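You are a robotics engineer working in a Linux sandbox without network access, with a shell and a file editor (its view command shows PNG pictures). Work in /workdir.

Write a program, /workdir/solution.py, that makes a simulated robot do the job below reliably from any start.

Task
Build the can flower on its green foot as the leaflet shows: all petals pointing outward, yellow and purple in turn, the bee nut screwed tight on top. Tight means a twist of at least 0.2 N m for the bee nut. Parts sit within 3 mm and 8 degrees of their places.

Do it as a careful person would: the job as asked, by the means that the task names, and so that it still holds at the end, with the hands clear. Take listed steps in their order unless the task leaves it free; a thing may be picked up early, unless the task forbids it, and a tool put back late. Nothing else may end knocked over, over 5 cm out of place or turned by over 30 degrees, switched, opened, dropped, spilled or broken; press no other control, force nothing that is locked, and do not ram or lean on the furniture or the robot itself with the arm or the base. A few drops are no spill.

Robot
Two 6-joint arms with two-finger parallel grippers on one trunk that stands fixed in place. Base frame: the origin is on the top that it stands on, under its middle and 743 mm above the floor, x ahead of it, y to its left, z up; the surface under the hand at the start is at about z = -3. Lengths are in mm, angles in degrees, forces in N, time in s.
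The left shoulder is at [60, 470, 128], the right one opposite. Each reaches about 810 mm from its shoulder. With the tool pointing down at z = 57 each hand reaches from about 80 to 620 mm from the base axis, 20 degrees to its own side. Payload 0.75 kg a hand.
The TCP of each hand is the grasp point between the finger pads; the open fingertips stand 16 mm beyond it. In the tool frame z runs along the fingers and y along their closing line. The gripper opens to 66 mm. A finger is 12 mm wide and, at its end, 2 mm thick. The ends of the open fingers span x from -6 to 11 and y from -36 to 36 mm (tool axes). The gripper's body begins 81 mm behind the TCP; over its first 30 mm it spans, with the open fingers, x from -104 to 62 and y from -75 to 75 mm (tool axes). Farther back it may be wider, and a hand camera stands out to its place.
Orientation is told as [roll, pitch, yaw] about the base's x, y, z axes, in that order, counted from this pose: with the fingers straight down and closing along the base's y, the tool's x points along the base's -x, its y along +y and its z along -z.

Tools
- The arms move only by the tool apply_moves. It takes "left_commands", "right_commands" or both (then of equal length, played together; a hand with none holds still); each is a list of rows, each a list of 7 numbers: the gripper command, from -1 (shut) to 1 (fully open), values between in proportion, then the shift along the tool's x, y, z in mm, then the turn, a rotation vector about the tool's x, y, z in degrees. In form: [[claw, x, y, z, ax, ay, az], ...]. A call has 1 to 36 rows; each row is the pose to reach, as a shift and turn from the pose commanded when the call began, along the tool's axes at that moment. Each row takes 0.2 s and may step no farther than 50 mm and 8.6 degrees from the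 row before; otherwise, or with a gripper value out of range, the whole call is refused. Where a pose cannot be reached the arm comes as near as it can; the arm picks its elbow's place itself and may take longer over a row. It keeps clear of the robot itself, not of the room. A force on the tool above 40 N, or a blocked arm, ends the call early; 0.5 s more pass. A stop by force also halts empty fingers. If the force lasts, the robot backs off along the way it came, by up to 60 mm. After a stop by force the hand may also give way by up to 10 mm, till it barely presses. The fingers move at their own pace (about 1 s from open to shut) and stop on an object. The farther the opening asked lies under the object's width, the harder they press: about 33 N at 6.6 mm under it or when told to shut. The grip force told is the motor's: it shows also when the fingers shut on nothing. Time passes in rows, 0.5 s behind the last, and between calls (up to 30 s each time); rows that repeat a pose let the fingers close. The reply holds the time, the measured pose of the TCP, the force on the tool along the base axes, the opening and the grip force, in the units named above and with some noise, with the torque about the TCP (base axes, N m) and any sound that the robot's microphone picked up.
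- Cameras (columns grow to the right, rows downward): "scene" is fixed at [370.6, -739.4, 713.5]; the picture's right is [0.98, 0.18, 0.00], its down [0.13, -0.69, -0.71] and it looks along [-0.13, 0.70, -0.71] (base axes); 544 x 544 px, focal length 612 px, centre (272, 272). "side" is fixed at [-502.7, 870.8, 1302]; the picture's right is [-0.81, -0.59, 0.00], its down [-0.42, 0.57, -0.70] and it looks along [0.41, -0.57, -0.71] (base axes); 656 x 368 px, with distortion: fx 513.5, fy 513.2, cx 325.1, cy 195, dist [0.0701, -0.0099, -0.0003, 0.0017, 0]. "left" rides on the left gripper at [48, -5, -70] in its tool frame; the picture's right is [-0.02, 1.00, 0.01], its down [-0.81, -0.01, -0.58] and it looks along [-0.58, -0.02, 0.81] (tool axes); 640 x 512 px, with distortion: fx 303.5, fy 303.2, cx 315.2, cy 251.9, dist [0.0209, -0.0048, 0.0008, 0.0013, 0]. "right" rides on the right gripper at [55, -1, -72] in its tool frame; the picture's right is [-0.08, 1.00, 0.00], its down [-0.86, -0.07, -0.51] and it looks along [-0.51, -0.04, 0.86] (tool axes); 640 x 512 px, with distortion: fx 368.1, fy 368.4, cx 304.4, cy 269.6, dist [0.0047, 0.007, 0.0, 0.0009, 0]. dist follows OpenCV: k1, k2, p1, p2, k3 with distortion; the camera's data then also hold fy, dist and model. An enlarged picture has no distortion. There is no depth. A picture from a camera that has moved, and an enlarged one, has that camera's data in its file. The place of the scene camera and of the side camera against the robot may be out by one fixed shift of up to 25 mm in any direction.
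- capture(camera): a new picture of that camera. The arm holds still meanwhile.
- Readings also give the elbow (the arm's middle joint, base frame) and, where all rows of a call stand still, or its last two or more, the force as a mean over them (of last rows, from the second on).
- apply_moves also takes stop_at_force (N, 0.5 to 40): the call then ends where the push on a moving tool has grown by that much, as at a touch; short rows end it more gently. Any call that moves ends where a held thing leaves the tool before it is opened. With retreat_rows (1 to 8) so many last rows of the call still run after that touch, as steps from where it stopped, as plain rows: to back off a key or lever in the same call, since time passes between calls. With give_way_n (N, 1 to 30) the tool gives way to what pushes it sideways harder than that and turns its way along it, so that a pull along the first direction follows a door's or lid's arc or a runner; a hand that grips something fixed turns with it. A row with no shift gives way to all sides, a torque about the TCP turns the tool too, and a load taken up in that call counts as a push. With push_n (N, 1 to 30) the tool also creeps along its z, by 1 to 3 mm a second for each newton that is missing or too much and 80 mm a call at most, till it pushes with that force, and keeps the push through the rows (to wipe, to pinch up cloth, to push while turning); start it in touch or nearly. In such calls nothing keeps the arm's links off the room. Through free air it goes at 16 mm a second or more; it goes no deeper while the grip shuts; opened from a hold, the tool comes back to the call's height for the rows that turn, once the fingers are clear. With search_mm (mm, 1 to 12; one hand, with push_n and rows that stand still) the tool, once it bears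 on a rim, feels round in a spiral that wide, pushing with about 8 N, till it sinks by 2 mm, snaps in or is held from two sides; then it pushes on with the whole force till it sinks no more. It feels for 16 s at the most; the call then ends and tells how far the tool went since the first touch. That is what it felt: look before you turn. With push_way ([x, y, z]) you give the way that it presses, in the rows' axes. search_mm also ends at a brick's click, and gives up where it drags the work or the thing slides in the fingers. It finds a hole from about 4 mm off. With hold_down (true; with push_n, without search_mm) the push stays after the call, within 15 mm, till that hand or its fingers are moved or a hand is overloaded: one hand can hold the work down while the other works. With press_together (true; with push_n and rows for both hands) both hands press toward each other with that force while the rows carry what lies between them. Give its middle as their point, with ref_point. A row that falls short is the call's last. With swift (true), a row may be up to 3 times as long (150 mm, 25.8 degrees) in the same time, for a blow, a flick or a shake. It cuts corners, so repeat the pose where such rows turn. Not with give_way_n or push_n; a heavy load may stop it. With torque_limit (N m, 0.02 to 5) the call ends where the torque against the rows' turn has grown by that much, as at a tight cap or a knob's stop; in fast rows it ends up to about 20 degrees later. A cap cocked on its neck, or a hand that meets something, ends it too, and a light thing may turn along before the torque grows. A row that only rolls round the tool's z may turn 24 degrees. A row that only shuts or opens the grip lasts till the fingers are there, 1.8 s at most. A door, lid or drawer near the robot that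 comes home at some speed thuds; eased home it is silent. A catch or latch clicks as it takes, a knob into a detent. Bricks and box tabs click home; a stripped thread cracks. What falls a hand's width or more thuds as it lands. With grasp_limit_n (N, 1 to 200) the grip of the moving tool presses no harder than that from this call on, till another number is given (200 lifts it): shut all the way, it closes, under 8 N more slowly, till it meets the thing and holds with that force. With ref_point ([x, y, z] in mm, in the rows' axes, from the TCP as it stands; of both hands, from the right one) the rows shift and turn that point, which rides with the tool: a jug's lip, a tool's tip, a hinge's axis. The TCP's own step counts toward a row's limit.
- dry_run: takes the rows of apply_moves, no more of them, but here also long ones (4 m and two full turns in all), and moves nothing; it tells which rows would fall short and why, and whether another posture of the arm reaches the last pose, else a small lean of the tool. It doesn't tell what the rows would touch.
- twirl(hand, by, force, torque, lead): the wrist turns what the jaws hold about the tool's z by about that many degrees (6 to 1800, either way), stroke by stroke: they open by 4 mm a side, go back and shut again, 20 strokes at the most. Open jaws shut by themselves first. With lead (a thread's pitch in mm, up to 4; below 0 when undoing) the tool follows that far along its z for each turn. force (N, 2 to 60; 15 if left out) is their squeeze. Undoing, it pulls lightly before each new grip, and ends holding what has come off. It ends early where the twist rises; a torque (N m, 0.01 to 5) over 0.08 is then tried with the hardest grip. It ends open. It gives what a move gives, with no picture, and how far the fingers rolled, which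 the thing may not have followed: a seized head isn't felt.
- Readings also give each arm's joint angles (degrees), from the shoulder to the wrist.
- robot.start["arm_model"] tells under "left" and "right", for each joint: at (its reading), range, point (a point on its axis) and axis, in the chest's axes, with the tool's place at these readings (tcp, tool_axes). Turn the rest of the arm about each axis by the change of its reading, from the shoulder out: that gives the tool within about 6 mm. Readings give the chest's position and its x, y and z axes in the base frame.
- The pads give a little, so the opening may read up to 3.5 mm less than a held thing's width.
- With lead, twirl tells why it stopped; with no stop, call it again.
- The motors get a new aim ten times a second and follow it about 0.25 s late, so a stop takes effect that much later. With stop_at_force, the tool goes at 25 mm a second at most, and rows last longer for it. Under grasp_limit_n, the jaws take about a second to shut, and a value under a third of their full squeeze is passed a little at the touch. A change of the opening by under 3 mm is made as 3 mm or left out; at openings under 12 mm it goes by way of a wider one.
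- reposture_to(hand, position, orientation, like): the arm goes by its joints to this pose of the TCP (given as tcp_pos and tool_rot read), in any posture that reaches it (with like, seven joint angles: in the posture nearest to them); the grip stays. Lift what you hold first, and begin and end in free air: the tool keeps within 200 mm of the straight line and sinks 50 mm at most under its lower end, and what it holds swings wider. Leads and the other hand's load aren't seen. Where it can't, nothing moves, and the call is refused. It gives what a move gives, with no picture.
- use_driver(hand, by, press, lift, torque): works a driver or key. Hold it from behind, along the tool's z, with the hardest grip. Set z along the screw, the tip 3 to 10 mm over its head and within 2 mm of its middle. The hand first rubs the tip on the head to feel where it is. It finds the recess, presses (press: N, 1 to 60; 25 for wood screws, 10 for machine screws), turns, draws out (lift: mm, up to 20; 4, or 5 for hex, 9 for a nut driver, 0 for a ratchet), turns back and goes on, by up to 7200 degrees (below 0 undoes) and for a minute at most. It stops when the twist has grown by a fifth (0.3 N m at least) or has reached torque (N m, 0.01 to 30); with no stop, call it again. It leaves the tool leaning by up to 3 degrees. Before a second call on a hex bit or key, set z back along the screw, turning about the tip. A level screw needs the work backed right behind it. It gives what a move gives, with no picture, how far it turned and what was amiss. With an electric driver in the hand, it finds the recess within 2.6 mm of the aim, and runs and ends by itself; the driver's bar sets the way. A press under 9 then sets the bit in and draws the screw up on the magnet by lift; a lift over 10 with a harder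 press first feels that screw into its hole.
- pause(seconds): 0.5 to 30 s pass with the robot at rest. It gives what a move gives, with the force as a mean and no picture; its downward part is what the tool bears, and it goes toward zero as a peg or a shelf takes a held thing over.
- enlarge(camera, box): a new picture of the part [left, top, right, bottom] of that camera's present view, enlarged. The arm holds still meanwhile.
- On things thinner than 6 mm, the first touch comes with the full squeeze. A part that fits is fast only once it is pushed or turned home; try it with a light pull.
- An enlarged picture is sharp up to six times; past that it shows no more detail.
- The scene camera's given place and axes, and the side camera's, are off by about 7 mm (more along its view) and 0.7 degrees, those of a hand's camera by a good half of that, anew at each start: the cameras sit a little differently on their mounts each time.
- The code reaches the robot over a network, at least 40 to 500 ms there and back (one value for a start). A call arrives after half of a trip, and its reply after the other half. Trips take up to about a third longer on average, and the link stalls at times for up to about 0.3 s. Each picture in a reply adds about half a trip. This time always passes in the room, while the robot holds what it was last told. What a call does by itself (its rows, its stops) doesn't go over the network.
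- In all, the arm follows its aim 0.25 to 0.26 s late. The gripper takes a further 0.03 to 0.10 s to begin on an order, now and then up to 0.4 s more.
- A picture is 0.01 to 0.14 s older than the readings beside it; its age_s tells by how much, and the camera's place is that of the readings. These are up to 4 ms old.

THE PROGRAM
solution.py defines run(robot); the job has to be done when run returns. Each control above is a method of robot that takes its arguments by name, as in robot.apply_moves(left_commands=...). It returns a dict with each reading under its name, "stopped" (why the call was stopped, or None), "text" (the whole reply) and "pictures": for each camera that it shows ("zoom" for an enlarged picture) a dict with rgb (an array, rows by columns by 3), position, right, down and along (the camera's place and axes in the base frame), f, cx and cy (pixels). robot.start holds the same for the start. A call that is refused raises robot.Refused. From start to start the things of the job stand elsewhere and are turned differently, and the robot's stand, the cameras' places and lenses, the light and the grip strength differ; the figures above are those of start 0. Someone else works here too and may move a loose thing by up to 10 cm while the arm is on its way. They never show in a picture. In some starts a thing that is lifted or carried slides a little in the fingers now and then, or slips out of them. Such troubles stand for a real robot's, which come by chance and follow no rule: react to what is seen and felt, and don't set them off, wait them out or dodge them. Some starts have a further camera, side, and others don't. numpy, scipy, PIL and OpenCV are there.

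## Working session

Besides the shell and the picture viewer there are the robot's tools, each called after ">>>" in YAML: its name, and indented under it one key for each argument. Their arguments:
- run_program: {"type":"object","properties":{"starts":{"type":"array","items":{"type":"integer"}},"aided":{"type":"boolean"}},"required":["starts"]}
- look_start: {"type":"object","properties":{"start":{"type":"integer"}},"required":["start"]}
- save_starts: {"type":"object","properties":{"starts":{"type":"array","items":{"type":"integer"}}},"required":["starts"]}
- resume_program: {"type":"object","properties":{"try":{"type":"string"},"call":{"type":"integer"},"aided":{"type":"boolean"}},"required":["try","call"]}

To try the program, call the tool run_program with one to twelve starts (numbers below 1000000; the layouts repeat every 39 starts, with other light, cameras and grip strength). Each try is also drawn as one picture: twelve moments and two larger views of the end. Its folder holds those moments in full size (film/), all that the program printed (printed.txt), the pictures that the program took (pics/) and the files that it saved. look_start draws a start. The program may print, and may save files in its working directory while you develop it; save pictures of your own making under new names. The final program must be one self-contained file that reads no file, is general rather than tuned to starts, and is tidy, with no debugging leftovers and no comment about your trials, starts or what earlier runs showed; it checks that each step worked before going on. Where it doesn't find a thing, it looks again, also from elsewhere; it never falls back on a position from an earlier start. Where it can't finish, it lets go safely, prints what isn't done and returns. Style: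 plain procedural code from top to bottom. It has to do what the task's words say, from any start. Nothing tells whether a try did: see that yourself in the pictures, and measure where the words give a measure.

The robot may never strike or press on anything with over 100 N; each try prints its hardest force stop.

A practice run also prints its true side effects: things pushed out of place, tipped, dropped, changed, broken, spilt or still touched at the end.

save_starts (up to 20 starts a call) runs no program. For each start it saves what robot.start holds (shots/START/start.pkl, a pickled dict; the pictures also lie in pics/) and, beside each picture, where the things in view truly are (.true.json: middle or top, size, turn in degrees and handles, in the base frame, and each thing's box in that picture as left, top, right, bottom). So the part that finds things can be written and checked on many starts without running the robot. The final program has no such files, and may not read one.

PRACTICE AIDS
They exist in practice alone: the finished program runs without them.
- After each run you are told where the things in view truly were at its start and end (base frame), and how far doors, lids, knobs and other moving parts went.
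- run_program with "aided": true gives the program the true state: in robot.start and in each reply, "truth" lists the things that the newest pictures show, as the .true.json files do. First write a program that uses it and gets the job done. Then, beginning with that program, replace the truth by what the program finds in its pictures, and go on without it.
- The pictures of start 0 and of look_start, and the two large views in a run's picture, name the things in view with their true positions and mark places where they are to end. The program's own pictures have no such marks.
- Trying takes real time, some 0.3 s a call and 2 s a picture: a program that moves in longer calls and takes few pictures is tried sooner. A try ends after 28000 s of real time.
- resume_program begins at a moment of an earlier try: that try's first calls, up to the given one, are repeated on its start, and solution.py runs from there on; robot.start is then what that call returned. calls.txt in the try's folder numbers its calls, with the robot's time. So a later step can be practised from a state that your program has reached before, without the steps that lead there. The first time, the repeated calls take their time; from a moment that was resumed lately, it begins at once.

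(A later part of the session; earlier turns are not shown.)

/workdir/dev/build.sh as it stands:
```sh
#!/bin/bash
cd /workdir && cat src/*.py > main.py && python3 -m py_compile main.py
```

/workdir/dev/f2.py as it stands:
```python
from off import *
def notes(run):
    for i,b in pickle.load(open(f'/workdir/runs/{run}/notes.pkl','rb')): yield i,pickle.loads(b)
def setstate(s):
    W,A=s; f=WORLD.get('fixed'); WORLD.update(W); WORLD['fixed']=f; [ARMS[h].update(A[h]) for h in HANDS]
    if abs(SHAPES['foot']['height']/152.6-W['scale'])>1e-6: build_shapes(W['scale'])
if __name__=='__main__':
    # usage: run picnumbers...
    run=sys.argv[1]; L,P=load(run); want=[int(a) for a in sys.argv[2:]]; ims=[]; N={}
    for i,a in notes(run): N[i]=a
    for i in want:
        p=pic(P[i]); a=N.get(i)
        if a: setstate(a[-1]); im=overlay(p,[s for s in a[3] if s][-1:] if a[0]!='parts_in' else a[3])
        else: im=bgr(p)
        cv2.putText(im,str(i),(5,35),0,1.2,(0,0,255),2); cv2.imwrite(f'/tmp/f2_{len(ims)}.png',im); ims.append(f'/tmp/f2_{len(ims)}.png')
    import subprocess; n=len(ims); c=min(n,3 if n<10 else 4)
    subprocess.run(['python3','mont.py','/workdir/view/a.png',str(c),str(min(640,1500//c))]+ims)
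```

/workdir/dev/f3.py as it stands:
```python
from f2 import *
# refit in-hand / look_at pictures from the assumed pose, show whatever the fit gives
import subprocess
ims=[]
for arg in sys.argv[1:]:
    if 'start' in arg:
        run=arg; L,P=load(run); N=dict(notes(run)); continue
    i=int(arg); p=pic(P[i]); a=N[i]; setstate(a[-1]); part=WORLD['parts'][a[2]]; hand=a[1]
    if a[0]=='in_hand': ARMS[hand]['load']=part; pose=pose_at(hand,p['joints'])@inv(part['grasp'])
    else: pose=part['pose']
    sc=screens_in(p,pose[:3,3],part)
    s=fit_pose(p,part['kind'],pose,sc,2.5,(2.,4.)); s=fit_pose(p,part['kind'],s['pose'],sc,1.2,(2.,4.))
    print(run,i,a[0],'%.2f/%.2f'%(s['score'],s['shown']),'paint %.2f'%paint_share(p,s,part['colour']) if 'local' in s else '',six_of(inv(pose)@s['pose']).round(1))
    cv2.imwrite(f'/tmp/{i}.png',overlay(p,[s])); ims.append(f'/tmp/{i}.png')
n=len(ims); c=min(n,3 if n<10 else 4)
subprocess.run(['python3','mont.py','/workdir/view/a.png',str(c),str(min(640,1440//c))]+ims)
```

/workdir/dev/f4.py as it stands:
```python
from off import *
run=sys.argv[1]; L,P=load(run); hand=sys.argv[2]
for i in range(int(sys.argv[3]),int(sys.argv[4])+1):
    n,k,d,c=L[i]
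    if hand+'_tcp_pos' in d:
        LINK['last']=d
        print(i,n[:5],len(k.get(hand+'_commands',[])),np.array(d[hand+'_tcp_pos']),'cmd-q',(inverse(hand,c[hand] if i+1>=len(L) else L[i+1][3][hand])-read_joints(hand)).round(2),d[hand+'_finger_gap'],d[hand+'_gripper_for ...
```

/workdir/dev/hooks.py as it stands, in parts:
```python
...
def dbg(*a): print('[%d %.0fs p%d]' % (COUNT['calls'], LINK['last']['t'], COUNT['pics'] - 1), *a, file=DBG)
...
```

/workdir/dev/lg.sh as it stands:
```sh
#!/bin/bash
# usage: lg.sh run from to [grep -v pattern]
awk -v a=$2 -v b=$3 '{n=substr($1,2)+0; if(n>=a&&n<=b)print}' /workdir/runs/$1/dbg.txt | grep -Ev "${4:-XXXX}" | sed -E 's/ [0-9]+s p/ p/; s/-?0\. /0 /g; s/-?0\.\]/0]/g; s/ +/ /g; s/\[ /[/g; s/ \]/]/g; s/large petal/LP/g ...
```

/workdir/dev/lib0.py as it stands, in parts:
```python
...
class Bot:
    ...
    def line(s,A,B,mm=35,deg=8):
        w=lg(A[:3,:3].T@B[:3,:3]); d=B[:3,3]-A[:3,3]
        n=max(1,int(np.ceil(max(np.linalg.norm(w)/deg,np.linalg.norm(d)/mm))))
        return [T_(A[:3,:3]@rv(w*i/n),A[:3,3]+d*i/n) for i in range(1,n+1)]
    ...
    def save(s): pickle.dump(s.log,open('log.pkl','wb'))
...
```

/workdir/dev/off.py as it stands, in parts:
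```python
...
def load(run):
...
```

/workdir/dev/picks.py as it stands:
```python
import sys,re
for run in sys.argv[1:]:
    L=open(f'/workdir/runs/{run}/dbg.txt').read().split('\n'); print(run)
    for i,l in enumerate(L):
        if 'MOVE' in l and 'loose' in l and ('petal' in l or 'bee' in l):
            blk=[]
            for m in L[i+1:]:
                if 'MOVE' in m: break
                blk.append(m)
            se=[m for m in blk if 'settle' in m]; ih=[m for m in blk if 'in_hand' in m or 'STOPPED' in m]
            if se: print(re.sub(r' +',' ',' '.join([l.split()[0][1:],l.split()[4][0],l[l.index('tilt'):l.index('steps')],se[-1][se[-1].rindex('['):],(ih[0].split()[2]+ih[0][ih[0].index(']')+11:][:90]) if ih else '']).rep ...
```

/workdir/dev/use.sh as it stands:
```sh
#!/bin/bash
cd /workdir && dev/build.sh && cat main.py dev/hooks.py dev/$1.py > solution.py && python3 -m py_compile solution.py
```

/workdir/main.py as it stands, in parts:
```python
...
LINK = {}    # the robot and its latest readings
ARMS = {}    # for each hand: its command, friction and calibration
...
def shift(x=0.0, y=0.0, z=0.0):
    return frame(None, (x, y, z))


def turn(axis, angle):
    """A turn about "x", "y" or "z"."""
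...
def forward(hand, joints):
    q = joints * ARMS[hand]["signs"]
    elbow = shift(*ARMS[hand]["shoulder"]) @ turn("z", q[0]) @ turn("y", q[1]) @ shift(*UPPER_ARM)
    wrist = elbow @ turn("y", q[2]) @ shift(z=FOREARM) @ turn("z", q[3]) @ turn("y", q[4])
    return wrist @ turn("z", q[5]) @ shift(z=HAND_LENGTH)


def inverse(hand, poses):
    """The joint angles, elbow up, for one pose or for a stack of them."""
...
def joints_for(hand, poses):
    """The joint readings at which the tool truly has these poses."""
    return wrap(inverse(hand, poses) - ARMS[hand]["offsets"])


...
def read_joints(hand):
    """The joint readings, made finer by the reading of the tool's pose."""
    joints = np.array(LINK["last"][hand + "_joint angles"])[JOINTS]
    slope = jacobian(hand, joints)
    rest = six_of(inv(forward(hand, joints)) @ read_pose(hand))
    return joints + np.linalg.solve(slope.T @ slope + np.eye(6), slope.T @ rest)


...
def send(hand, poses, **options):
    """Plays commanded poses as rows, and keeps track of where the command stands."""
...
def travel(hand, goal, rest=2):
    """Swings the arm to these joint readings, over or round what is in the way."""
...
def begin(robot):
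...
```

```bash
cd /workdir && ls runs | tail -2; cat $(ls -d runs/*_start29* | tail -1)/dbg.txt | sed -E 's/ +/ /g'
```

```text
017_start29
018_start29
[11 15s p-1] still step rms [0. 0. 0. 0. 0. 0.] sd [0. 0. 0. 0. 0. 0.] roll [-0.51 -0.51 -0.51 -0.51 -0.51 -0.51 -0.51 -0.51 -0.51]
[27 28s p-1] z 0.02 step rms [0. 0. 0. 0. 0. 0.] sd [0. 0. 0. 0. 0. 0.] roll [-0.51 -0.51 -0.51 -0.51 -0.51 -0.51 -0.51 -0.51 -0.51]
[43 41s p-1] z 0.10 step rms [0.01 0.01 0.01 0. 0.02 0.03] sd [0.01 0.01 0.01 0. 0.01 0.05] roll [-0.51 -0.51 -0.51 -0.51 -0.51 -0.51 -0.41 -0.41 -0.41]
[59 54s p-1] z 0.30 step rms [0. 0.02 0.03 0. 0.06 0. ] sd [0. 0.01 0.02 0. 0.03 0. ] roll [-0.4 -0.4 -0.4 -0.4 -0.4 -0.4 -0.41 -0.41 -0.41]
[75 67s p-1] z 1.00 step rms [0.01 0.07 0.12 0. 0.19 0. ] sd [0.01 0.03 0.06 0. 0.09 0.01] roll [-0.41 -0.41 -0.39 -0.39 -0.38 -0.37 -0.37 -0.37 -0.37]
[91 80s p-1] z 4.00 step rms [0.02 0.27 0.47 0.02 0.48 0.01] sd [0.01 0.13 0.23 0.01 0.24 0.01] roll [-0.37 -0.38 -0.38 -0.37 -0.37 -0.36 -0.38 -0.37 -0.38]
[99 86s p-1] still step rms [0. 0. 0. 0. 0. 0.] sd [0. 0. 0. 0. 0. 0.] roll [-0.38 -0.38 -0.38 -0.38 -0.38 -0.38 -0.38 -0.38 -0.38]
[109 112s p-1] z 1 in 10 rows step rms [0. 0.07 0.12 0. 0.18 0. ] sd [0. 0.03 0.06 0. 0.09 0. ] roll [-0.38 -0.38 -0.38 -0.38 -0.38 -0.38 -0.38 -0.38 -0.38]
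[119 138s p-1] z 4 in 10 rows step rms [0.02 0.25 0.5 0.03 0.4 0.01] sd [0.01 0.13 0.25 0.02 0.2 0.01] roll [-0.38 -0.38 -0.38 -0.38 -0.37 -0.37 -0.38 -0.37 -0.37]
[129 158s p-1] z 4 rest 6 step rms [0.01 0.26 0.49 0.02 0.55 0. ] sd [0.01 0.13 0.25 0.02 0.27 0. ] roll [-0.37 -0.37 -0.37 -0.37 -0.37 -0.37 -0.37 -0.37 -0.37]
[139 168s p-1] gap step rms [0.01 0.02 0.03 0.03 0.16 0.05] sd [0.01 0.03 0.03 0.05 0.19 0.04] roll [-0.37 -0.09 -0.11 -0.2 -0.15 -0.16 -0.16 -0.17 -0.17]
[149 180s p-1] shut step rms [0.01 0.01 0.01 0.05 0.01 0.05] sd [0.01 0.01 0.01 0.05 0.01 0.03] roll [-0.28 -0.2 -0.2 -0.2 -0.21 -0.21 -0.22 -0.22 -0.17]
```

>>> run_program:
  starts: [29]
  aided: true

```text
start 29: the program ran to its end; ended at 362 s after 245 calls; force stops 0; side effects: none; picture: runs/019_start29/film.png
truly, at the start (base frame, mm): flower foot middle [378.0, 0.0, 68.0], turned 170.0 degrees; long stem bead middle [422.0, 68.0, 7.0], turned 114.0 degrees; pair of leaves middle [477.0, -63.0, 2.0], turned -93.0 degrees; long stem bead middle [265.0, 21.0, 7.0], turned -67.0 degrees; large slotted disc middle [341.0, 101.0, 7.0], turned -3.0 degrees; spacer bead middle [246.0, -14.0, 3.0], turned 162.0 degrees; small slotted disc middle [277.0, -154.0, 7.0], turned -157.0 degrees; domed bead middle [519.0, -314.0, 2.0], turned 78.0 degrees; large petal middle [159.0, -139.0, -1.0], turned -92.0 degrees; large petal middle [377.0, -321.0, 15.0], turned -95.0 degrees; large petal middle [199.0, -398.0, -1.0], turned -121.0 degrees; large petal middle [109.0, -255.0, -1.0], turned 140.0 degrees; large petal middle [358.0, -123.0, -1.0], turned -161.0 degrees; large petal middle [451.0, -199.0, -1.0], turned 95.0 degrees; small petal middle [149.0, -36.0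, 7.0], turned 64.0 degrees; small petal middle [188.0, 241.0, 7.0], turned -7.0 degrees
truly, at the end (base frame, mm): flower foot middle [378.0, 0.0, 68.0], turned 170.0 degrees; long stem bead middle [422.0, 68.0, 7.0], turned 114.0 degrees; pair of leaves middle [477.0, -63.0, 2.0], turned -93.0 degrees; long stem bead middle [265.0, 21.0, 7.0], turned -67.0 degrees; large slotted disc middle [341.0, 101.0, 7.0], turned -3.0 degrees; spacer bead middle [246.0, -14.0, 3.0], turned 162.0 degrees; small slotted disc middle [277.0, -154.0, 7.0], turned -157.0 degrees; domed bead middle [519.0, -314.0, 2.0], turned 78.0 degrees; large petal middle [159.0, -139.0, -1.0], turned -92.0 degrees; large petal middle [377.0, -321.0, 15.0], turned -95.0 degrees; large petal middle [199.0, -398.0, -1.0], turned -121.0 degrees; large petal middle [109.0, -255.0, -1.0], turned 140.0 degrees; large petal middle [358.0, -123.0, -1.0], turned -161.0 degrees; large petal middle [451.0, -199.0, -1.0], turned 95.0 degrees; small petal middle [149.0, -36.0, 7.0], turned 64.0 degrees; small petal middle [188.0, 241.0, 7.0], turned -7.0 degrees
```

```bash
cd /workdir && d=$(ls -d runs/*_start29* | tail -1); cat $d/dbg.txt | sed -E 's/ +/ /g'; python3 - $d <<'E'
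import numpy as np,cv2,sys
Q=np.vstack([np.load(sys.argv[1]+'/ramp%.2f.npy'%s) for s in (.05,-.05,.2,-.2)])
im=np.full((720,1200,3),255,np.uint8)
for j in range(6):
    ox,oy=10+600*(j%2),120+240*(j//2); k=100 if j==1 else 150
    for t in (-.5,0,.5): cv2.line(im,(ox,int(oy-k*t)),(ox+570,int(oy-k*t)),(200,200,200))
    for t in (50,120,145): cv2.line(im,(ox+int(t*3.3),oy-110),(ox+int(t*3.3),oy+110),(200,200,200))
    cv2.polylines(im,[np.c_[ox+3.3*np.arange(len(Q)),oy-k*(Q[:,j]-Q[:,j].mean())].astype(np.int32)],False,(0,0,200),1,cv2.LINE_AA)
cv2.imwrite('/workdir/view/a.png',im)
E
```

```text
[21 138s p-1] stroke 0.6 up [-0.14 0.93 0.08 -0.08 0.87 -0.12] [0.02 0.03 0.09 0.02 0.07 0.04] down [-0.13 -0.3 -0.84 -0.1 1.38 -0.14] [0.01 0.03 0.06 0.01 0.05 0.03]
[39 185s p-1] stroke 2 up [-0.12 0.92 0.13 -0.1 0.82 -0.08] [0.01 0.03 0.04 0. 0.04 0. ] down [-0.1 -0.33 -0.82 -0.11 1.39 -0.1 ] [0.01 0.04 0.05 0.01 0.06 0.01]
[57 210s p-1] stroke 5 up [-0.1 0.92 0.12 -0.09 0.84 -0.08] [0.02 0.03 0.05 0.01 0.06 0.01] down [-0.09 -0.35 -0.77 -0.09 1.36 -0.1 ] [0.01 0.05 0.06 0.01 0.08 0.01]
[75 225s p-1] stroke 20 up [-0.09 0.9 0.14 -0.09 0.79 -0.09] [0.01 0.1 0.15 0.01 0.05 0.02] down [-0.09 -0.32 -0.86 -0.08 1.48 -0.1 ] [0.01 0.1 0.15 0.01 0.06 0. ]
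[125 265s p-1] ramp 0.05 [-0.08 -0.01 -0.07 -0.37 0.85 -0.15] [0.06 0.13 0.14 0.18 0.13 0.15] [0.07 0.12 0.12 0.19 0.1 0.14]
[195 322s p-1] ramp -0.05 [ 0.06 0.83 -0.85 0.1 1.43 -0.28] [0.06 0.11 0.08 0.08 0.08 0.13] [0.09 0.1 0.1 0.1 0.11 0.08]
[220 342s p-1] ramp 0.2 [-0.19 -0.44 0.18 -0.41 0.94 -0.35] [0.08 0.11 0.14 0.14 0.16 0.12] [0.12 0.19 0.22 0.21 0.24 0.14]
[245 362s p-1] ramp -0.2 [ 0.05 0.89 -0.81 0.11 1.35 -0.23] [0.08 0.11 0.12 0.1 0.15 0.18] [0.1 0.13 0.19 0.1 0.24 0.19]
```

View /workdir/view/a.png

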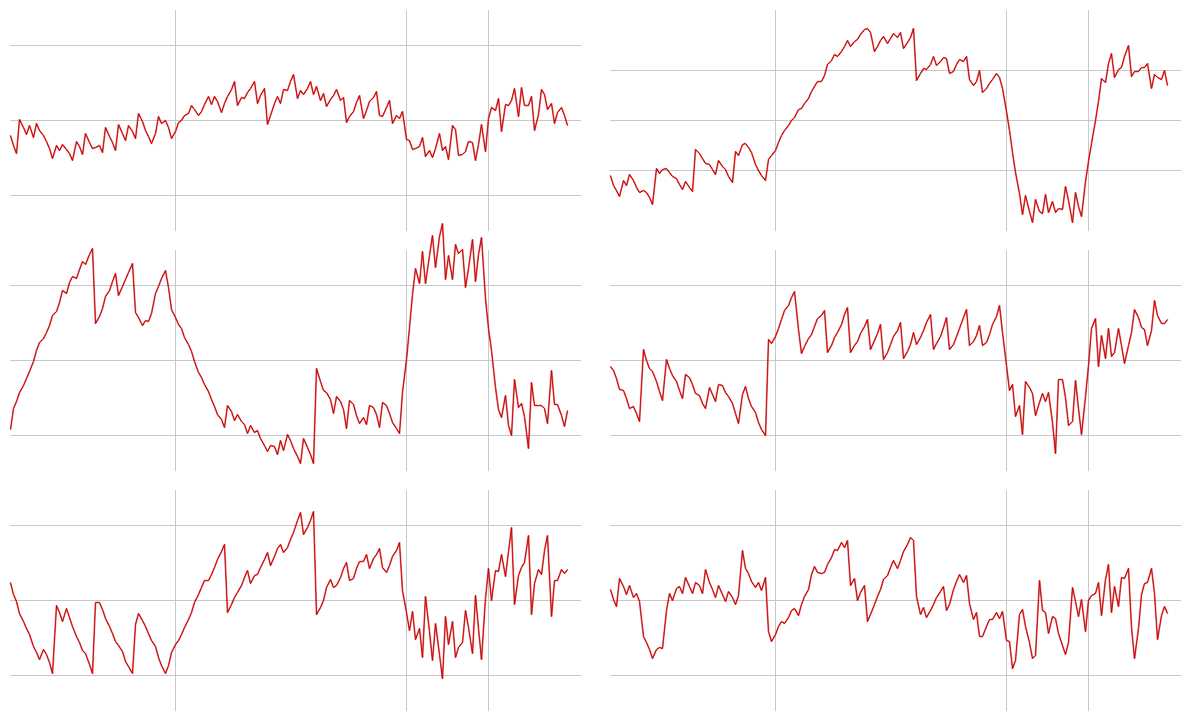

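```bash
cd /workdir && cat > dev/e8.py <<'E'
def run(robot):
    begin(robot); h='left'; rng=np.random.default_rng(0)
    travel(h,joints_for(h,shift(300,200,160)@turn('y',180)))
    S=lambda P:send(h,P); C=lambda:ARMS[h]['command']; R=lambda:read_joints(h)-inverse(h,C())
    q0=inverse(h,C()); sg=np.array([1,1,-1,1,1,1]); band=np.array([.1,.65,.45,.25,.27,.1])
    def ramp(a,b,n): return [forward(h,a+(b-a)*k/n) for k in range(1,n+1)]
    for Lg,n in ((.5,1),(.5,3),(1,1),(1,2),(1,5),(2,2),(2,4),(2,8),(2,16)):
        Q=[]
        for i in range(14):
            t=q0+rng.uniform(-1,1,6); a=t-sg*(2*band+Lg); b=t-sg*Lg
            S(ramp(inverse(h,C()),a,3)+ramp(a,b,2)+ramp(b,t,n)); Q.append(R())
        Q=np.array(Q); dbg('approach',Lg,n,Q.mean(0),Q.std(0))
    Q=[]
    for i in range(60):
        t=q0+i*.04; a=t-sg*(2*band+1.5); b=t-sg*1.5
        S(ramp(inverse(h,C()),a,3)+ramp(a,b,2)+ramp(b,t,4)); Q.append(R())
    np.save('scan.npy',Q)
E
dev/use.sh e8
```

```text
(no output)
```

>>> run_program:
  starts: [29]
  aided: true

```text
start 29: the program ran to its end; ended at 474 s after 189 calls; force stops 0; side effects: none; picture: runs/020_start29/film.png
truly, at the start (base frame, mm): flower foot middle [378.0, 0.0, 68.0], turned 170.0 degrees; long stem bead middle [422.0, 68.0, 7.0], turned 114.0 degrees; pair of leaves middle [477.0, -63.0, 2.0], turned -93.0 degrees; long stem bead middle [265.0, 21.0, 7.0], turned -67.0 degrees; large slotted disc middle [341.0, 101.0, 7.0], turned -3.0 degrees; spacer bead middle [246.0, -14.0, 3.0], turned 162.0 degrees; small slotted disc middle [277.0, -154.0, 7.0], turned -157.0 degrees; domed bead middle [519.0, -314.0, 2.0], turned 78.0 degrees; large petal middle [159.0, -139.0, -1.0], turned -92.0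 degrees; large petal middle [377.0, -321.0, 15.0], turned -95.0 degrees; large petal middle [199.0, -398.0, -1.0], turned -121.0 degrees; large petal middle [109.0, -255.0, -1.0], turned 140.0 degrees; large petal middle [358.0, -123.0, -1.0], turned -161.0 degrees; large petal middle [451.0, -199.0, -1.0], turned 95.0 degrees; small petal middle [149.0, -36.0, 7.0], turned 64.0 degrees; small petal middle [188.0, 241.0, 7.0], turned -7.0 degrees
truly, at the end (base frame, mm): flower foot middle [378.0, 0.0, 68.0], turned 170.0 degrees; long stem bead middle [422.0, 68.0, 7.0], turned 114.0 degrees; pair of leaves middle [477.0, -63.0, 2.0], turned -93.0 degrees; long stem bead middle [265.0, 21.0, 7.0], turned -67.0 degrees; large slotted disc middle [341.0, 101.0, 7.0], turned -3.0 degrees; spacer bead middle [246.0, -14.0, 3.0], turned 162.0 degrees; small slotted disc middle [277.0, -154.0, 7.0], turned -157.0 degrees; domed bead middle [519.0, -314.0, 2.0], turned 78.0 degrees; large petal middle [159.0, -139.0, -1.0], turned -92.0 degrees; large petal middle [377.0, -321.0, 15.0], turned -95.0 degrees; large petal middle [199.0, -398.0, -1.0], turned -121.0 degrees; large petal middle [109.0, -255.0, -1.0], turned 140.0 degrees; large petal middle [358.0, -123.0, -1.0], turned -161.0 degrees; large petal middle [451.0, -199.0, -1.0], turned 95.0 degrees; small petal middle [149.0, -36.0, 7.0], turned 64.0 degrees; small petal middle [188.0, 241.0, 7.0], turned -7.0 degrees
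```

```bash
cd /workdir && d=$(ls -d runs/*_start29* | tail -1); cat $d/dbg.txt | sed -E 's/ +/ /g'; python3 - $d <<'E'
import numpy as np,cv2,sys
Q=np.load(sys.argv[1]+'/scan.npy')
im=np.full((480,1000,3),255,np.uint8)
for j in range(6):
    ox,oy=10+500*(j%2),80+160*(j//2); k=250
    for t in (-.2,0,.2): cv2.line(im,(ox,int(oy-k*t)),(ox+470,int(oy-k*t)),(200,200,200))
    cv2.polylines(im,[np.c_[ox+8*np.arange(len(Q)),oy-k*(Q[:,j]-Q[:,j].mean())].astype(np.int32)],False,(0,0,200),1,cv2.LINE_AA)
cv2.imwrite('/workdir/view/a.png',im)
E
```

```text
[17 34s p-1] approach 0.5 1 [-0.18 -0.19 -0.02 -0.23 0.95 -0.43] [0.06 0.07 0.11 0.09 0.12 0.11]
[31 65s p-1] approach 0.5 3 [-0.13 -0.16 -0.01 -0.31 0.98 -0.42] [0.07 0.1 0.12 0.15 0.16 0.1 ]
[45 90s p-1] approach 1 1 [-0.12 -0.28 0.15 -0.36 0.79 -0.36] [0.1 0.09 0.13 0.11 0.14 0.21]
[59 118s p-1] approach 1 2 [-0.17 -0.18 -0.02 -0.28 0.99 -0.42] [0.08 0.1 0.1 0.13 0.09 0.13]
[73 155s p-1] approach 1 5 [-0.14 -0.22 -0.02 -0.35 0.96 -0.41] [0.08 0.1 0.12 0.14 0.15 0.17]
[87 183s p-1] approach 2 2 [-0.05 -0.2 0.01 -0.48 0.92 -0.26] [0.09 0.07 0.08 0.1 0.11 0.13]
[101 217s p-1] approach 2 4 [-0.17 -0.19 0.01 -0.31 0.93 -0.42] [0.04 0.08 0.13 0.09 0.12 0.12]
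[115 262s p-1] approach 2 8 [-0.09 -0.17 -0.03 -0.38 0.95 -0.2 ] [0.08 0.07 0.1 0.09 0.12 0.12]
[129 329s p-1] approach 2 16 [-0.09 -0.23 0.07 -0.38 0.87 -0.26] [0.09 0.09 0.13 0.12 0.14 0.14]
```

View /workdir/view/a.png

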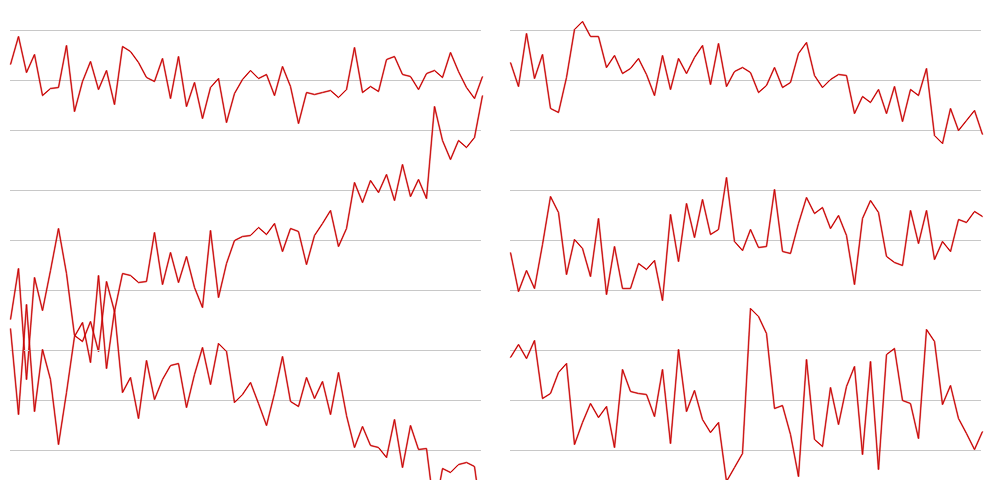

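```bash
cd /workdir && cat > dev/e8.py <<'E'
def run(robot):
    begin(robot); h='left'; rng=np.random.default_rng(0)
    travel(h,joints_for(h,shift(300,200,160)@turn('y',180)))
    S=lambda P:send(h,P); C=lambda:ARMS[h]['command']; R=lambda:read_joints(h)-inverse(h,C())
    q0=inverse(h,C()); band=np.array([.1,.65,.45,.25,.27,.1])
    def ramp(a,b,n): return [forward(h,a+(b-a)*k/n) for k in range(1,n+1)]
    def go(t,sg): a=t-sg*(2*band+1.5); b=t-sg*1.5; S(ramp(inverse(h,C()),a,2)+ramp(a,b,1)+ramp(b,t,3)); return R()
    E=np.eye(6); out=[]
    for tag,n,d,sg in (('same',20,0*E[0],np.array([1,1,-1,1,1,1])),('roll same',15,0*E[5],E[5]),('roll scan',40,.03*E[5],E[5]),('waist same',12,0*E[0],E[0]),('waist scan',30,.02*E[0],E[0]),('elbow scan',30,.03*E[2],E[2])):
        Q=np.array([go(q0+i*d,sg) for i in range(n)]); dbg(tag,Q.mean(0),Q.std(0)); out.append(Q)
    np.save('scan.npy',np.vstack(out)); print(LINK['last']['text'])
E
dev/use.sh e8; tail -2 runs/020_start29/calls.txt | cut -c1-400
```

```text
188 471.5 s apply_moves
189 473.9 s apply_moves
```

>>> run_program:
  starts: [29]
  aided: true

```text
start 29: the program ran to its end; ended at 274 s after 150 calls; force stops 0; side effects: none; picture: runs/021_start29/film.png
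truly, at the start (base frame, mm): flower foot middle [378.0, 0.0, 68.0], turned 170.0 degrees; long stem bead middle [422.0, 68.0, 7.0], turned 114.0 degrees; pair of leaves middle [477.0, -63.0, 2.0], turned -93.0 degrees; long stem bead middle [265.0, 21.0, 7.0], turned -67.0 degrees; large slotted disc middle [341.0, 101.0, 7.0], turned -3.0 degrees; spacer bead middle [246.0, -14.0, 3.0], turned 162.0 degrees; small slotted disc middle [277.0, -154.0, 7.0], turned -157.0 degrees; domed bead middle [519.0, -314.0, 2.0], turned 78.0 degrees; large petal middle [159.0, -139.0, -1.0], turned -92.0 degrees; large petal middle [377.0, -321.0, 15.0], turned -95.0 degrees; large petal middle [199.0, -398.0, -1.0], turned -121.0 degrees; large petal middle [109.0, -255.0, -1.0], turned 140.0 degrees; large petal middle [358.0, -123.0, -1.0], turned -161.0 degrees; large petal middle [451.0, -199.0, -1.0], turned 95.0 degrees; small petal middle [149.0, -36.0, 7.0], turned 64.0 degrees; small petal middle [188.0, 241.0, 7.0], turned -7.0 degrees
truly, at the end (base frame, mm): flower foot middle [378.0, 0.0, 68.0], turned 170.0 degrees; long stem bead middle [422.0, 68.0, 7.0], turned 114.0 degrees; pair of leaves middle [477.0, -63.0, 2.0], turned -93.0 degrees; long stem bead middle [265.0, 21.0, 7.0], turned -67.0 degrees; large slotted disc middle [341.0, 101.0, 7.0], turned -3.0 degrees; spacer bead middle [246.0, -14.0, 3.0], turned 162.0 degrees; small slotted disc middle [277.0, -154.0, 7.0], turned -157.0 degrees; domed bead middle [519.0, -314.0, 2.0], turned 78.0 degrees; large petal middle [159.0, -139.0, -1.0], turned -92.0 degrees; large petal middle [377.0, -321.0, 15.0], turned -95.0 degrees; large petal middle [199.0, -398.0, -1.0], turned -121.0 degrees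; large petal middle [109.0, -255.0, -1.0], turned 140.0 degrees; large petal middle [358.0, -123.0, -1.0], turned -161.0 degrees; large petal middle [451.0, -199.0, -1.0], turned 95.0 degrees; small petal middle [149.0, -36.0, 7.0], turned 64.0 degrees; small petal middle [188.0, 241.0, 7.0], turned -7.0 degrees
t: 274.0
left_tcp_pos: [298.9, 199.9, 155.9]
left_tool_rot: [1.0, 0.7, -0.3]
left_ft_force: [2.1, -2.5, 2.7]
left_ft_torque: [-0.19, -0.18, -0.01]
left_finger_gap: 66.0
left_gripper_force: 0.0
left_joint angles: [48.6, 2.6, 0.0, 100.8, -0.1, 77.9, 48.3]
left_elbow: [107.9, 415.0, 425.0]
right_tcp_pos: [292.7, -503.3, 298.6]
right_tool_rot: [0.4, -8.7, -7.9]
right_ft_force: [-0.1, -0.3, 1.8]
right_ft_torque: [-0.08, 0.09, 0.0]
right_finger_gap: 66.0
right_gripper_force: 0.1
right_joint angles: [-8.6, -27.5, 0.0, 103.1, 0.5, 95.7, -0.7]
right_elbow: [-24.9, -457.1, 421.8]
left joints allow a turn about the tool's z of: [220.0, -120.0]
chest position: [-0.1, -0.1, 128.2]
chest axes: [[1.0, 0.0, 0.0], [0.0, 1.0, 0.0], [0.0, 0.0, 1.0]]
```

```bash
cd /workdir && d=$(ls -d runs/*_start29* | tail -1); cat $d/dbg.txt | sed -E 's/ +/ /g'; python3 - $d <<'E'
import numpy as np,cv2,sys
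Q=np.load(sys.argv[1]+'/scan.npy')
im=np.full((600,1200,3),255,np.uint8)
for j in range(6):
    ox,oy=5+600*(j%2),100+200*(j//2); k=200
    for t in (-.2,0,.2): cv2.line(im,(ox,int(oy-k*t)),(ox+590,int(oy-k*t)),(200,200,200))
    for t in (20,35,75,87,117): cv2.line(im,(ox+4*t-2,oy-90),(ox+4*t-2,oy+90),(200,200,200))
    cv2.polylines(im,[np.c_[ox+4*np.arange(len(Q)),oy-k*(Q[:,j]-Q[:,j].mean())].astype(np.int32)],False,(0,0,200),1,cv2.LINE_AA)
cv2.imwrite('/workdir/view/a.png',im)
E
```

```text
[23 45s p-1] same [-0.16 -0.15 -0.05 -0.31 0.95 -0.34] [0.06 0.04 0.07 0.08 0.07 0.13]
[38 72s p-1] roll same [ 0.02 -0.04 -0.18 -0.11 1.01 -0.33] [0. 0.01 0.01 0.01 0.01 0.13]
[78 144s p-1] roll scan [ 0.02 0.01 -0.18 -0.09 0.96 -0.46] [0.01 0.02 0.01 0.1 0.02 0.14]
[90 166s p-1] waist same [-0.2 0.01 -0.2 0. 0.96 -0.25] [0.04 0.01 0.01 0.01 0.01 0.06]
[120 220s p-1] waist scan [-0.16 -0.01 -0.2 0.01 0.96 -0.2 ] [0.06 0.01 0.01 0.01 0.01 0.07]
[150 274s p-1] elbow scan [ 0.09 0.1 -0.84 -0.16 0.95 -0.28] [0.02 0.03 0.15 0.05 0.12 0.07]
```

View /workdir/view/a.png

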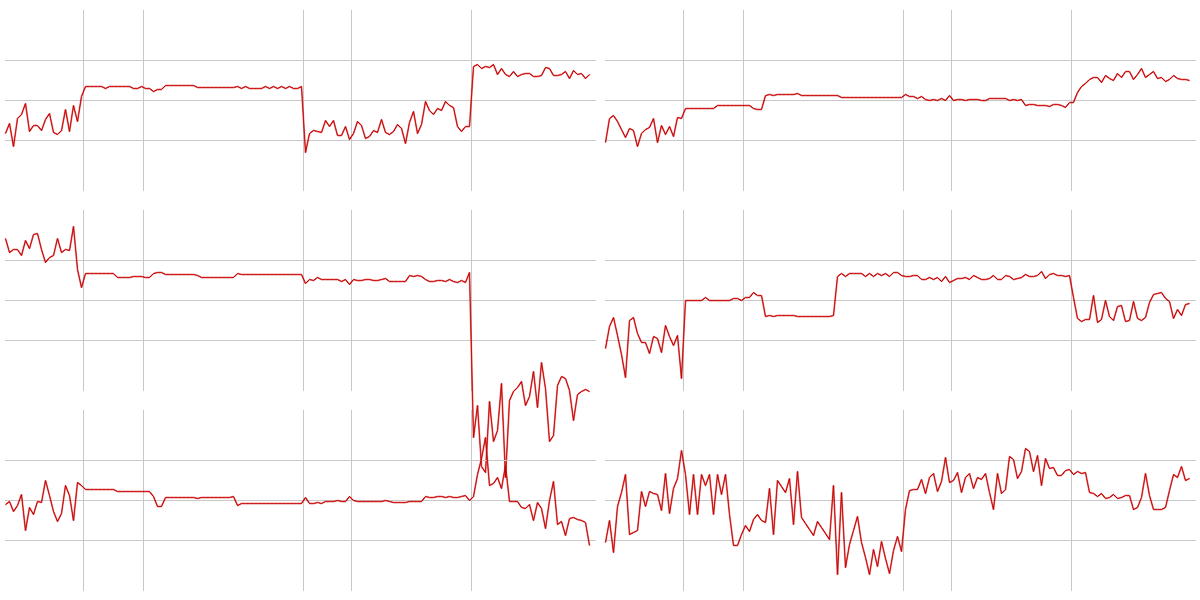

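```bash
cd /workdir
dev/lg.sh 017_start29 793 903 'parts_in|settle'; dev/lg.sh 017_start22 563 606 'parts_in'
```

```text
[794 p288] in_hand T [0.86/0.73] gap 6.2 [0 0 -0.1] [-0.1 1. -0.1]
[796 p288] push [0.3 0.4 0.5] [3.3, -1.1, 4.4]
[798 p288] MOVE SP teal loose [231. 298. 8.] tilt 90 4.5 l az 45 lean 45 steps 1 0
[800 p289] look_at SP T [None, 0.92/1.00, 0.87/1.00] [2.2 -4.8 -6.6] [-2.4 -7.3 0.1]
[800 p289] STEP-SETBACK the SP has shifted
[800 p289] MOVE SP teal loose [233. 293. 1.] tilt 90 18.9 l az -105 lean -54 steps 2 
[802 p290] look_at SP T [0.88/1.00] [-0.5 0 1.1] [-0.3 -0.1 0.2]
[815 p291] in_hand T [0.87/0.55] gap 9.6 [0.5 0 -0.5] [-0.9 -0.7 1.3]
[815 p291] MOVE SP teal held [233. 293. 2.] tilt 90 9.3 l az -105 lean -54 steps 2 
[817 p292] in_hand T [0.92/0.55] gap 9.6 [0.1 0 -0.2] [-0.4 -0.1 -0.2]
[819 p292] push [-13.6 -1.5 -1.5] [-10.5, 3.1, 18.7]
[821 p292] MOVE SP teal loose [301. 290 4.] tilt 30 1.9 l az 165 lean 16 steps 1 0
[823 p293] look_at SP False [None, None] [0 0 0] [0 0 0]
[825 p294] look_at SP False [None, None] [0 0 0] [0 0 0]
[827 p295] look_at SP False [None, None, None] [0 0 0] [0 0 0]
[827 p295] STEP-SETBACK the SP is not where it was
[832 p298] SEARCH SP T calls 5
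[832 p298] MOVE SP teal loose [297. 304. 2.] tilt 90 16.5 l az 105 lean -54 steps 2 
[834 p299] look_at SP T [0.91/1.00] [-0.4 -0.2 -0.2] [0.1 0 -0.4]
[848 p300] in_hand T [0.88/0.57] gap 9.6 [0.9 -0.3 -0.7] [-0.4 -0.5 -1.1]
[848 p300] MOVE SP teal held [296. 304. 2.] tilt 90 8.3 l az 104 lean -54 steps 2 
[850 p301] in_hand T [0.84/0.57] gap 9.6 [-0.2 0 0.6] [-0.7 0.2 -0.3]
[852 p301] push [-2.7 1. -0.8] [-1.0, 8.4, 11.1]
[854 p301] MOVE SP teal loose [242. 30 5.] tilt 27 1.2 r az 15 lean -16 steps 1 0
[857 p302] look_at SP False [None, None] [0 0 0] [0 0 0]
[859 p303] look_at SP False [None, None] [0 0 0] [0 0 0]
[861 p304] look_at SP False [None, None] [0 0 0] [0 0 0]
[861 p304] STEP-SETBACK the SP is not where it was
[871 p312] SEARCH SP T calls 10
[871 p312] MOVE SP teal loose [239. 44. 1.] tilt 90 18.8 l az -105 lean -54 steps 2 
[874 p313] look_at SP T [0.90/1.00] [-1.3 -0.8 0.3] [-0.7 -0.4 0.2]
[890 p314] in_hand T [0.89/0.49] gap 9.6 [-0.3 -0.3 -0.9] [2.8 -0.8 1.1]
[890 p314] MOVE SP teal held [237. 43. 2.] tilt 90 8.0 l az -102 lean -53 steps 2 
[892 p315] in_hand T [0.86/0.49] gap 9.6 [0.1 0 -0.4] [0.8 -0.6 0.6]
[894 p315] push [-3.6 5.2 -0.1] [-1.0, 4.8, 10.3]
[896 p315] MOVE SP teal loose [210 45. 6.] tilt 28 0.9 r az 165 lean 16 steps 1 0
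[899 p316] look_at SP False [None, None] [0 0 0] [0 0 0]
[901 p317] look_at SP False [None, None] [0 0 0] [0 0 0]
[903 p318] look_at SP T [None, None, 0.89/0.79] [-1.6 12.1 -3.2] [-86.8 -28.5 -39.7]
[903 p318] STEP-SETBACK the SP has shifted
[563 p216] look_at LP T [0.82/1.00] [0 -0.9 1.1] [0.4 0.5 -0.5]
[563 p216] MOVE LP purple loose [161. -228. 10] tilt 23 5.7 r az -90 lean -35 steps 1 2
[566 p217] look_at LP T [0.79/1.00] [0.9 -0.2 -0.6] [-0.4 0.1 -0.1]
[576 p217] settle False 8 [-2.4 -5.7 -1.4] [0.7 -2.5 2.5]
[582 p217] settle False 5 [-1.2 -5. -2.8] [-3.4 -2.8 -3.3]
[585 p218] in_hand False [None, None] gap 10.1 [0 0 0] [0 0 0]
[585 p218] STEP-SETBACK the LP is not held well
[585 p218] MOVE LP purple held [162. -228. 9.] tilt 23 1.5 r az -90 lean -35 steps 1 2
[587 p219] look_at large disc False [0.79/0.18] [0 0 0] [0 0 0]
[589 p220] look_at large disc T [0.80/0.51] [1.2 -2.2 -1.7] [-0.1 0.4 -0.2]
[591 p221] in_hand False [None, None] gap 10.1 [0 0 0] [0 0 0]
[591 p221] STEP-SETBACK the LP is not seen in the hand
[591 p221] MOVE LP purple held [162. -228. 9.] tilt 23 4.4 r az -90 lean -35 steps 1 2
[593 p222] look_at large disc T [0.84/0.21] [0.2 0.8 0.2] [0.9 -1. -1.]
[595 p223] in_hand False [None, None] gap 10.4 [0 0 0] [0 0 0]
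[595 p223] STEP-SETBACK the LP is not seen in the hand
[595 p223] MOVE LP purple held [162. -228. 9.] tilt 23 6.0 r az -90 lean -35 steps 1 2
[597 p224] look_at large disc T [0.90/0.23] [0.8 0.1 0.1] [-0.3 0.5 -1.]
[599 p225] in_hand T [None, 0.92/0.45] gap 10.4 [-2.4 0.3 0] [0.6 -35.8 12.]
[599 p225] STEP-SETBACK the way is out of reach
[599 p225] MOVE LP purple held [162. -228. 9.] tilt 23 7.0 r az -78 lean 1 steps 2 
[601 p226] in_hand T [0.82/0.45] gap 10.4 [-0.8 0 -0.3] [0.1 -7. 0.6]
[603 p226] push [-2.7 -1.2 -2.4] [0.4, 9.5, 0.0]
[605 p226] MOVE LP purple loose [234. -21. 8.] tilt 22 0.0 l az -180 lean -0 steps 1 2
```

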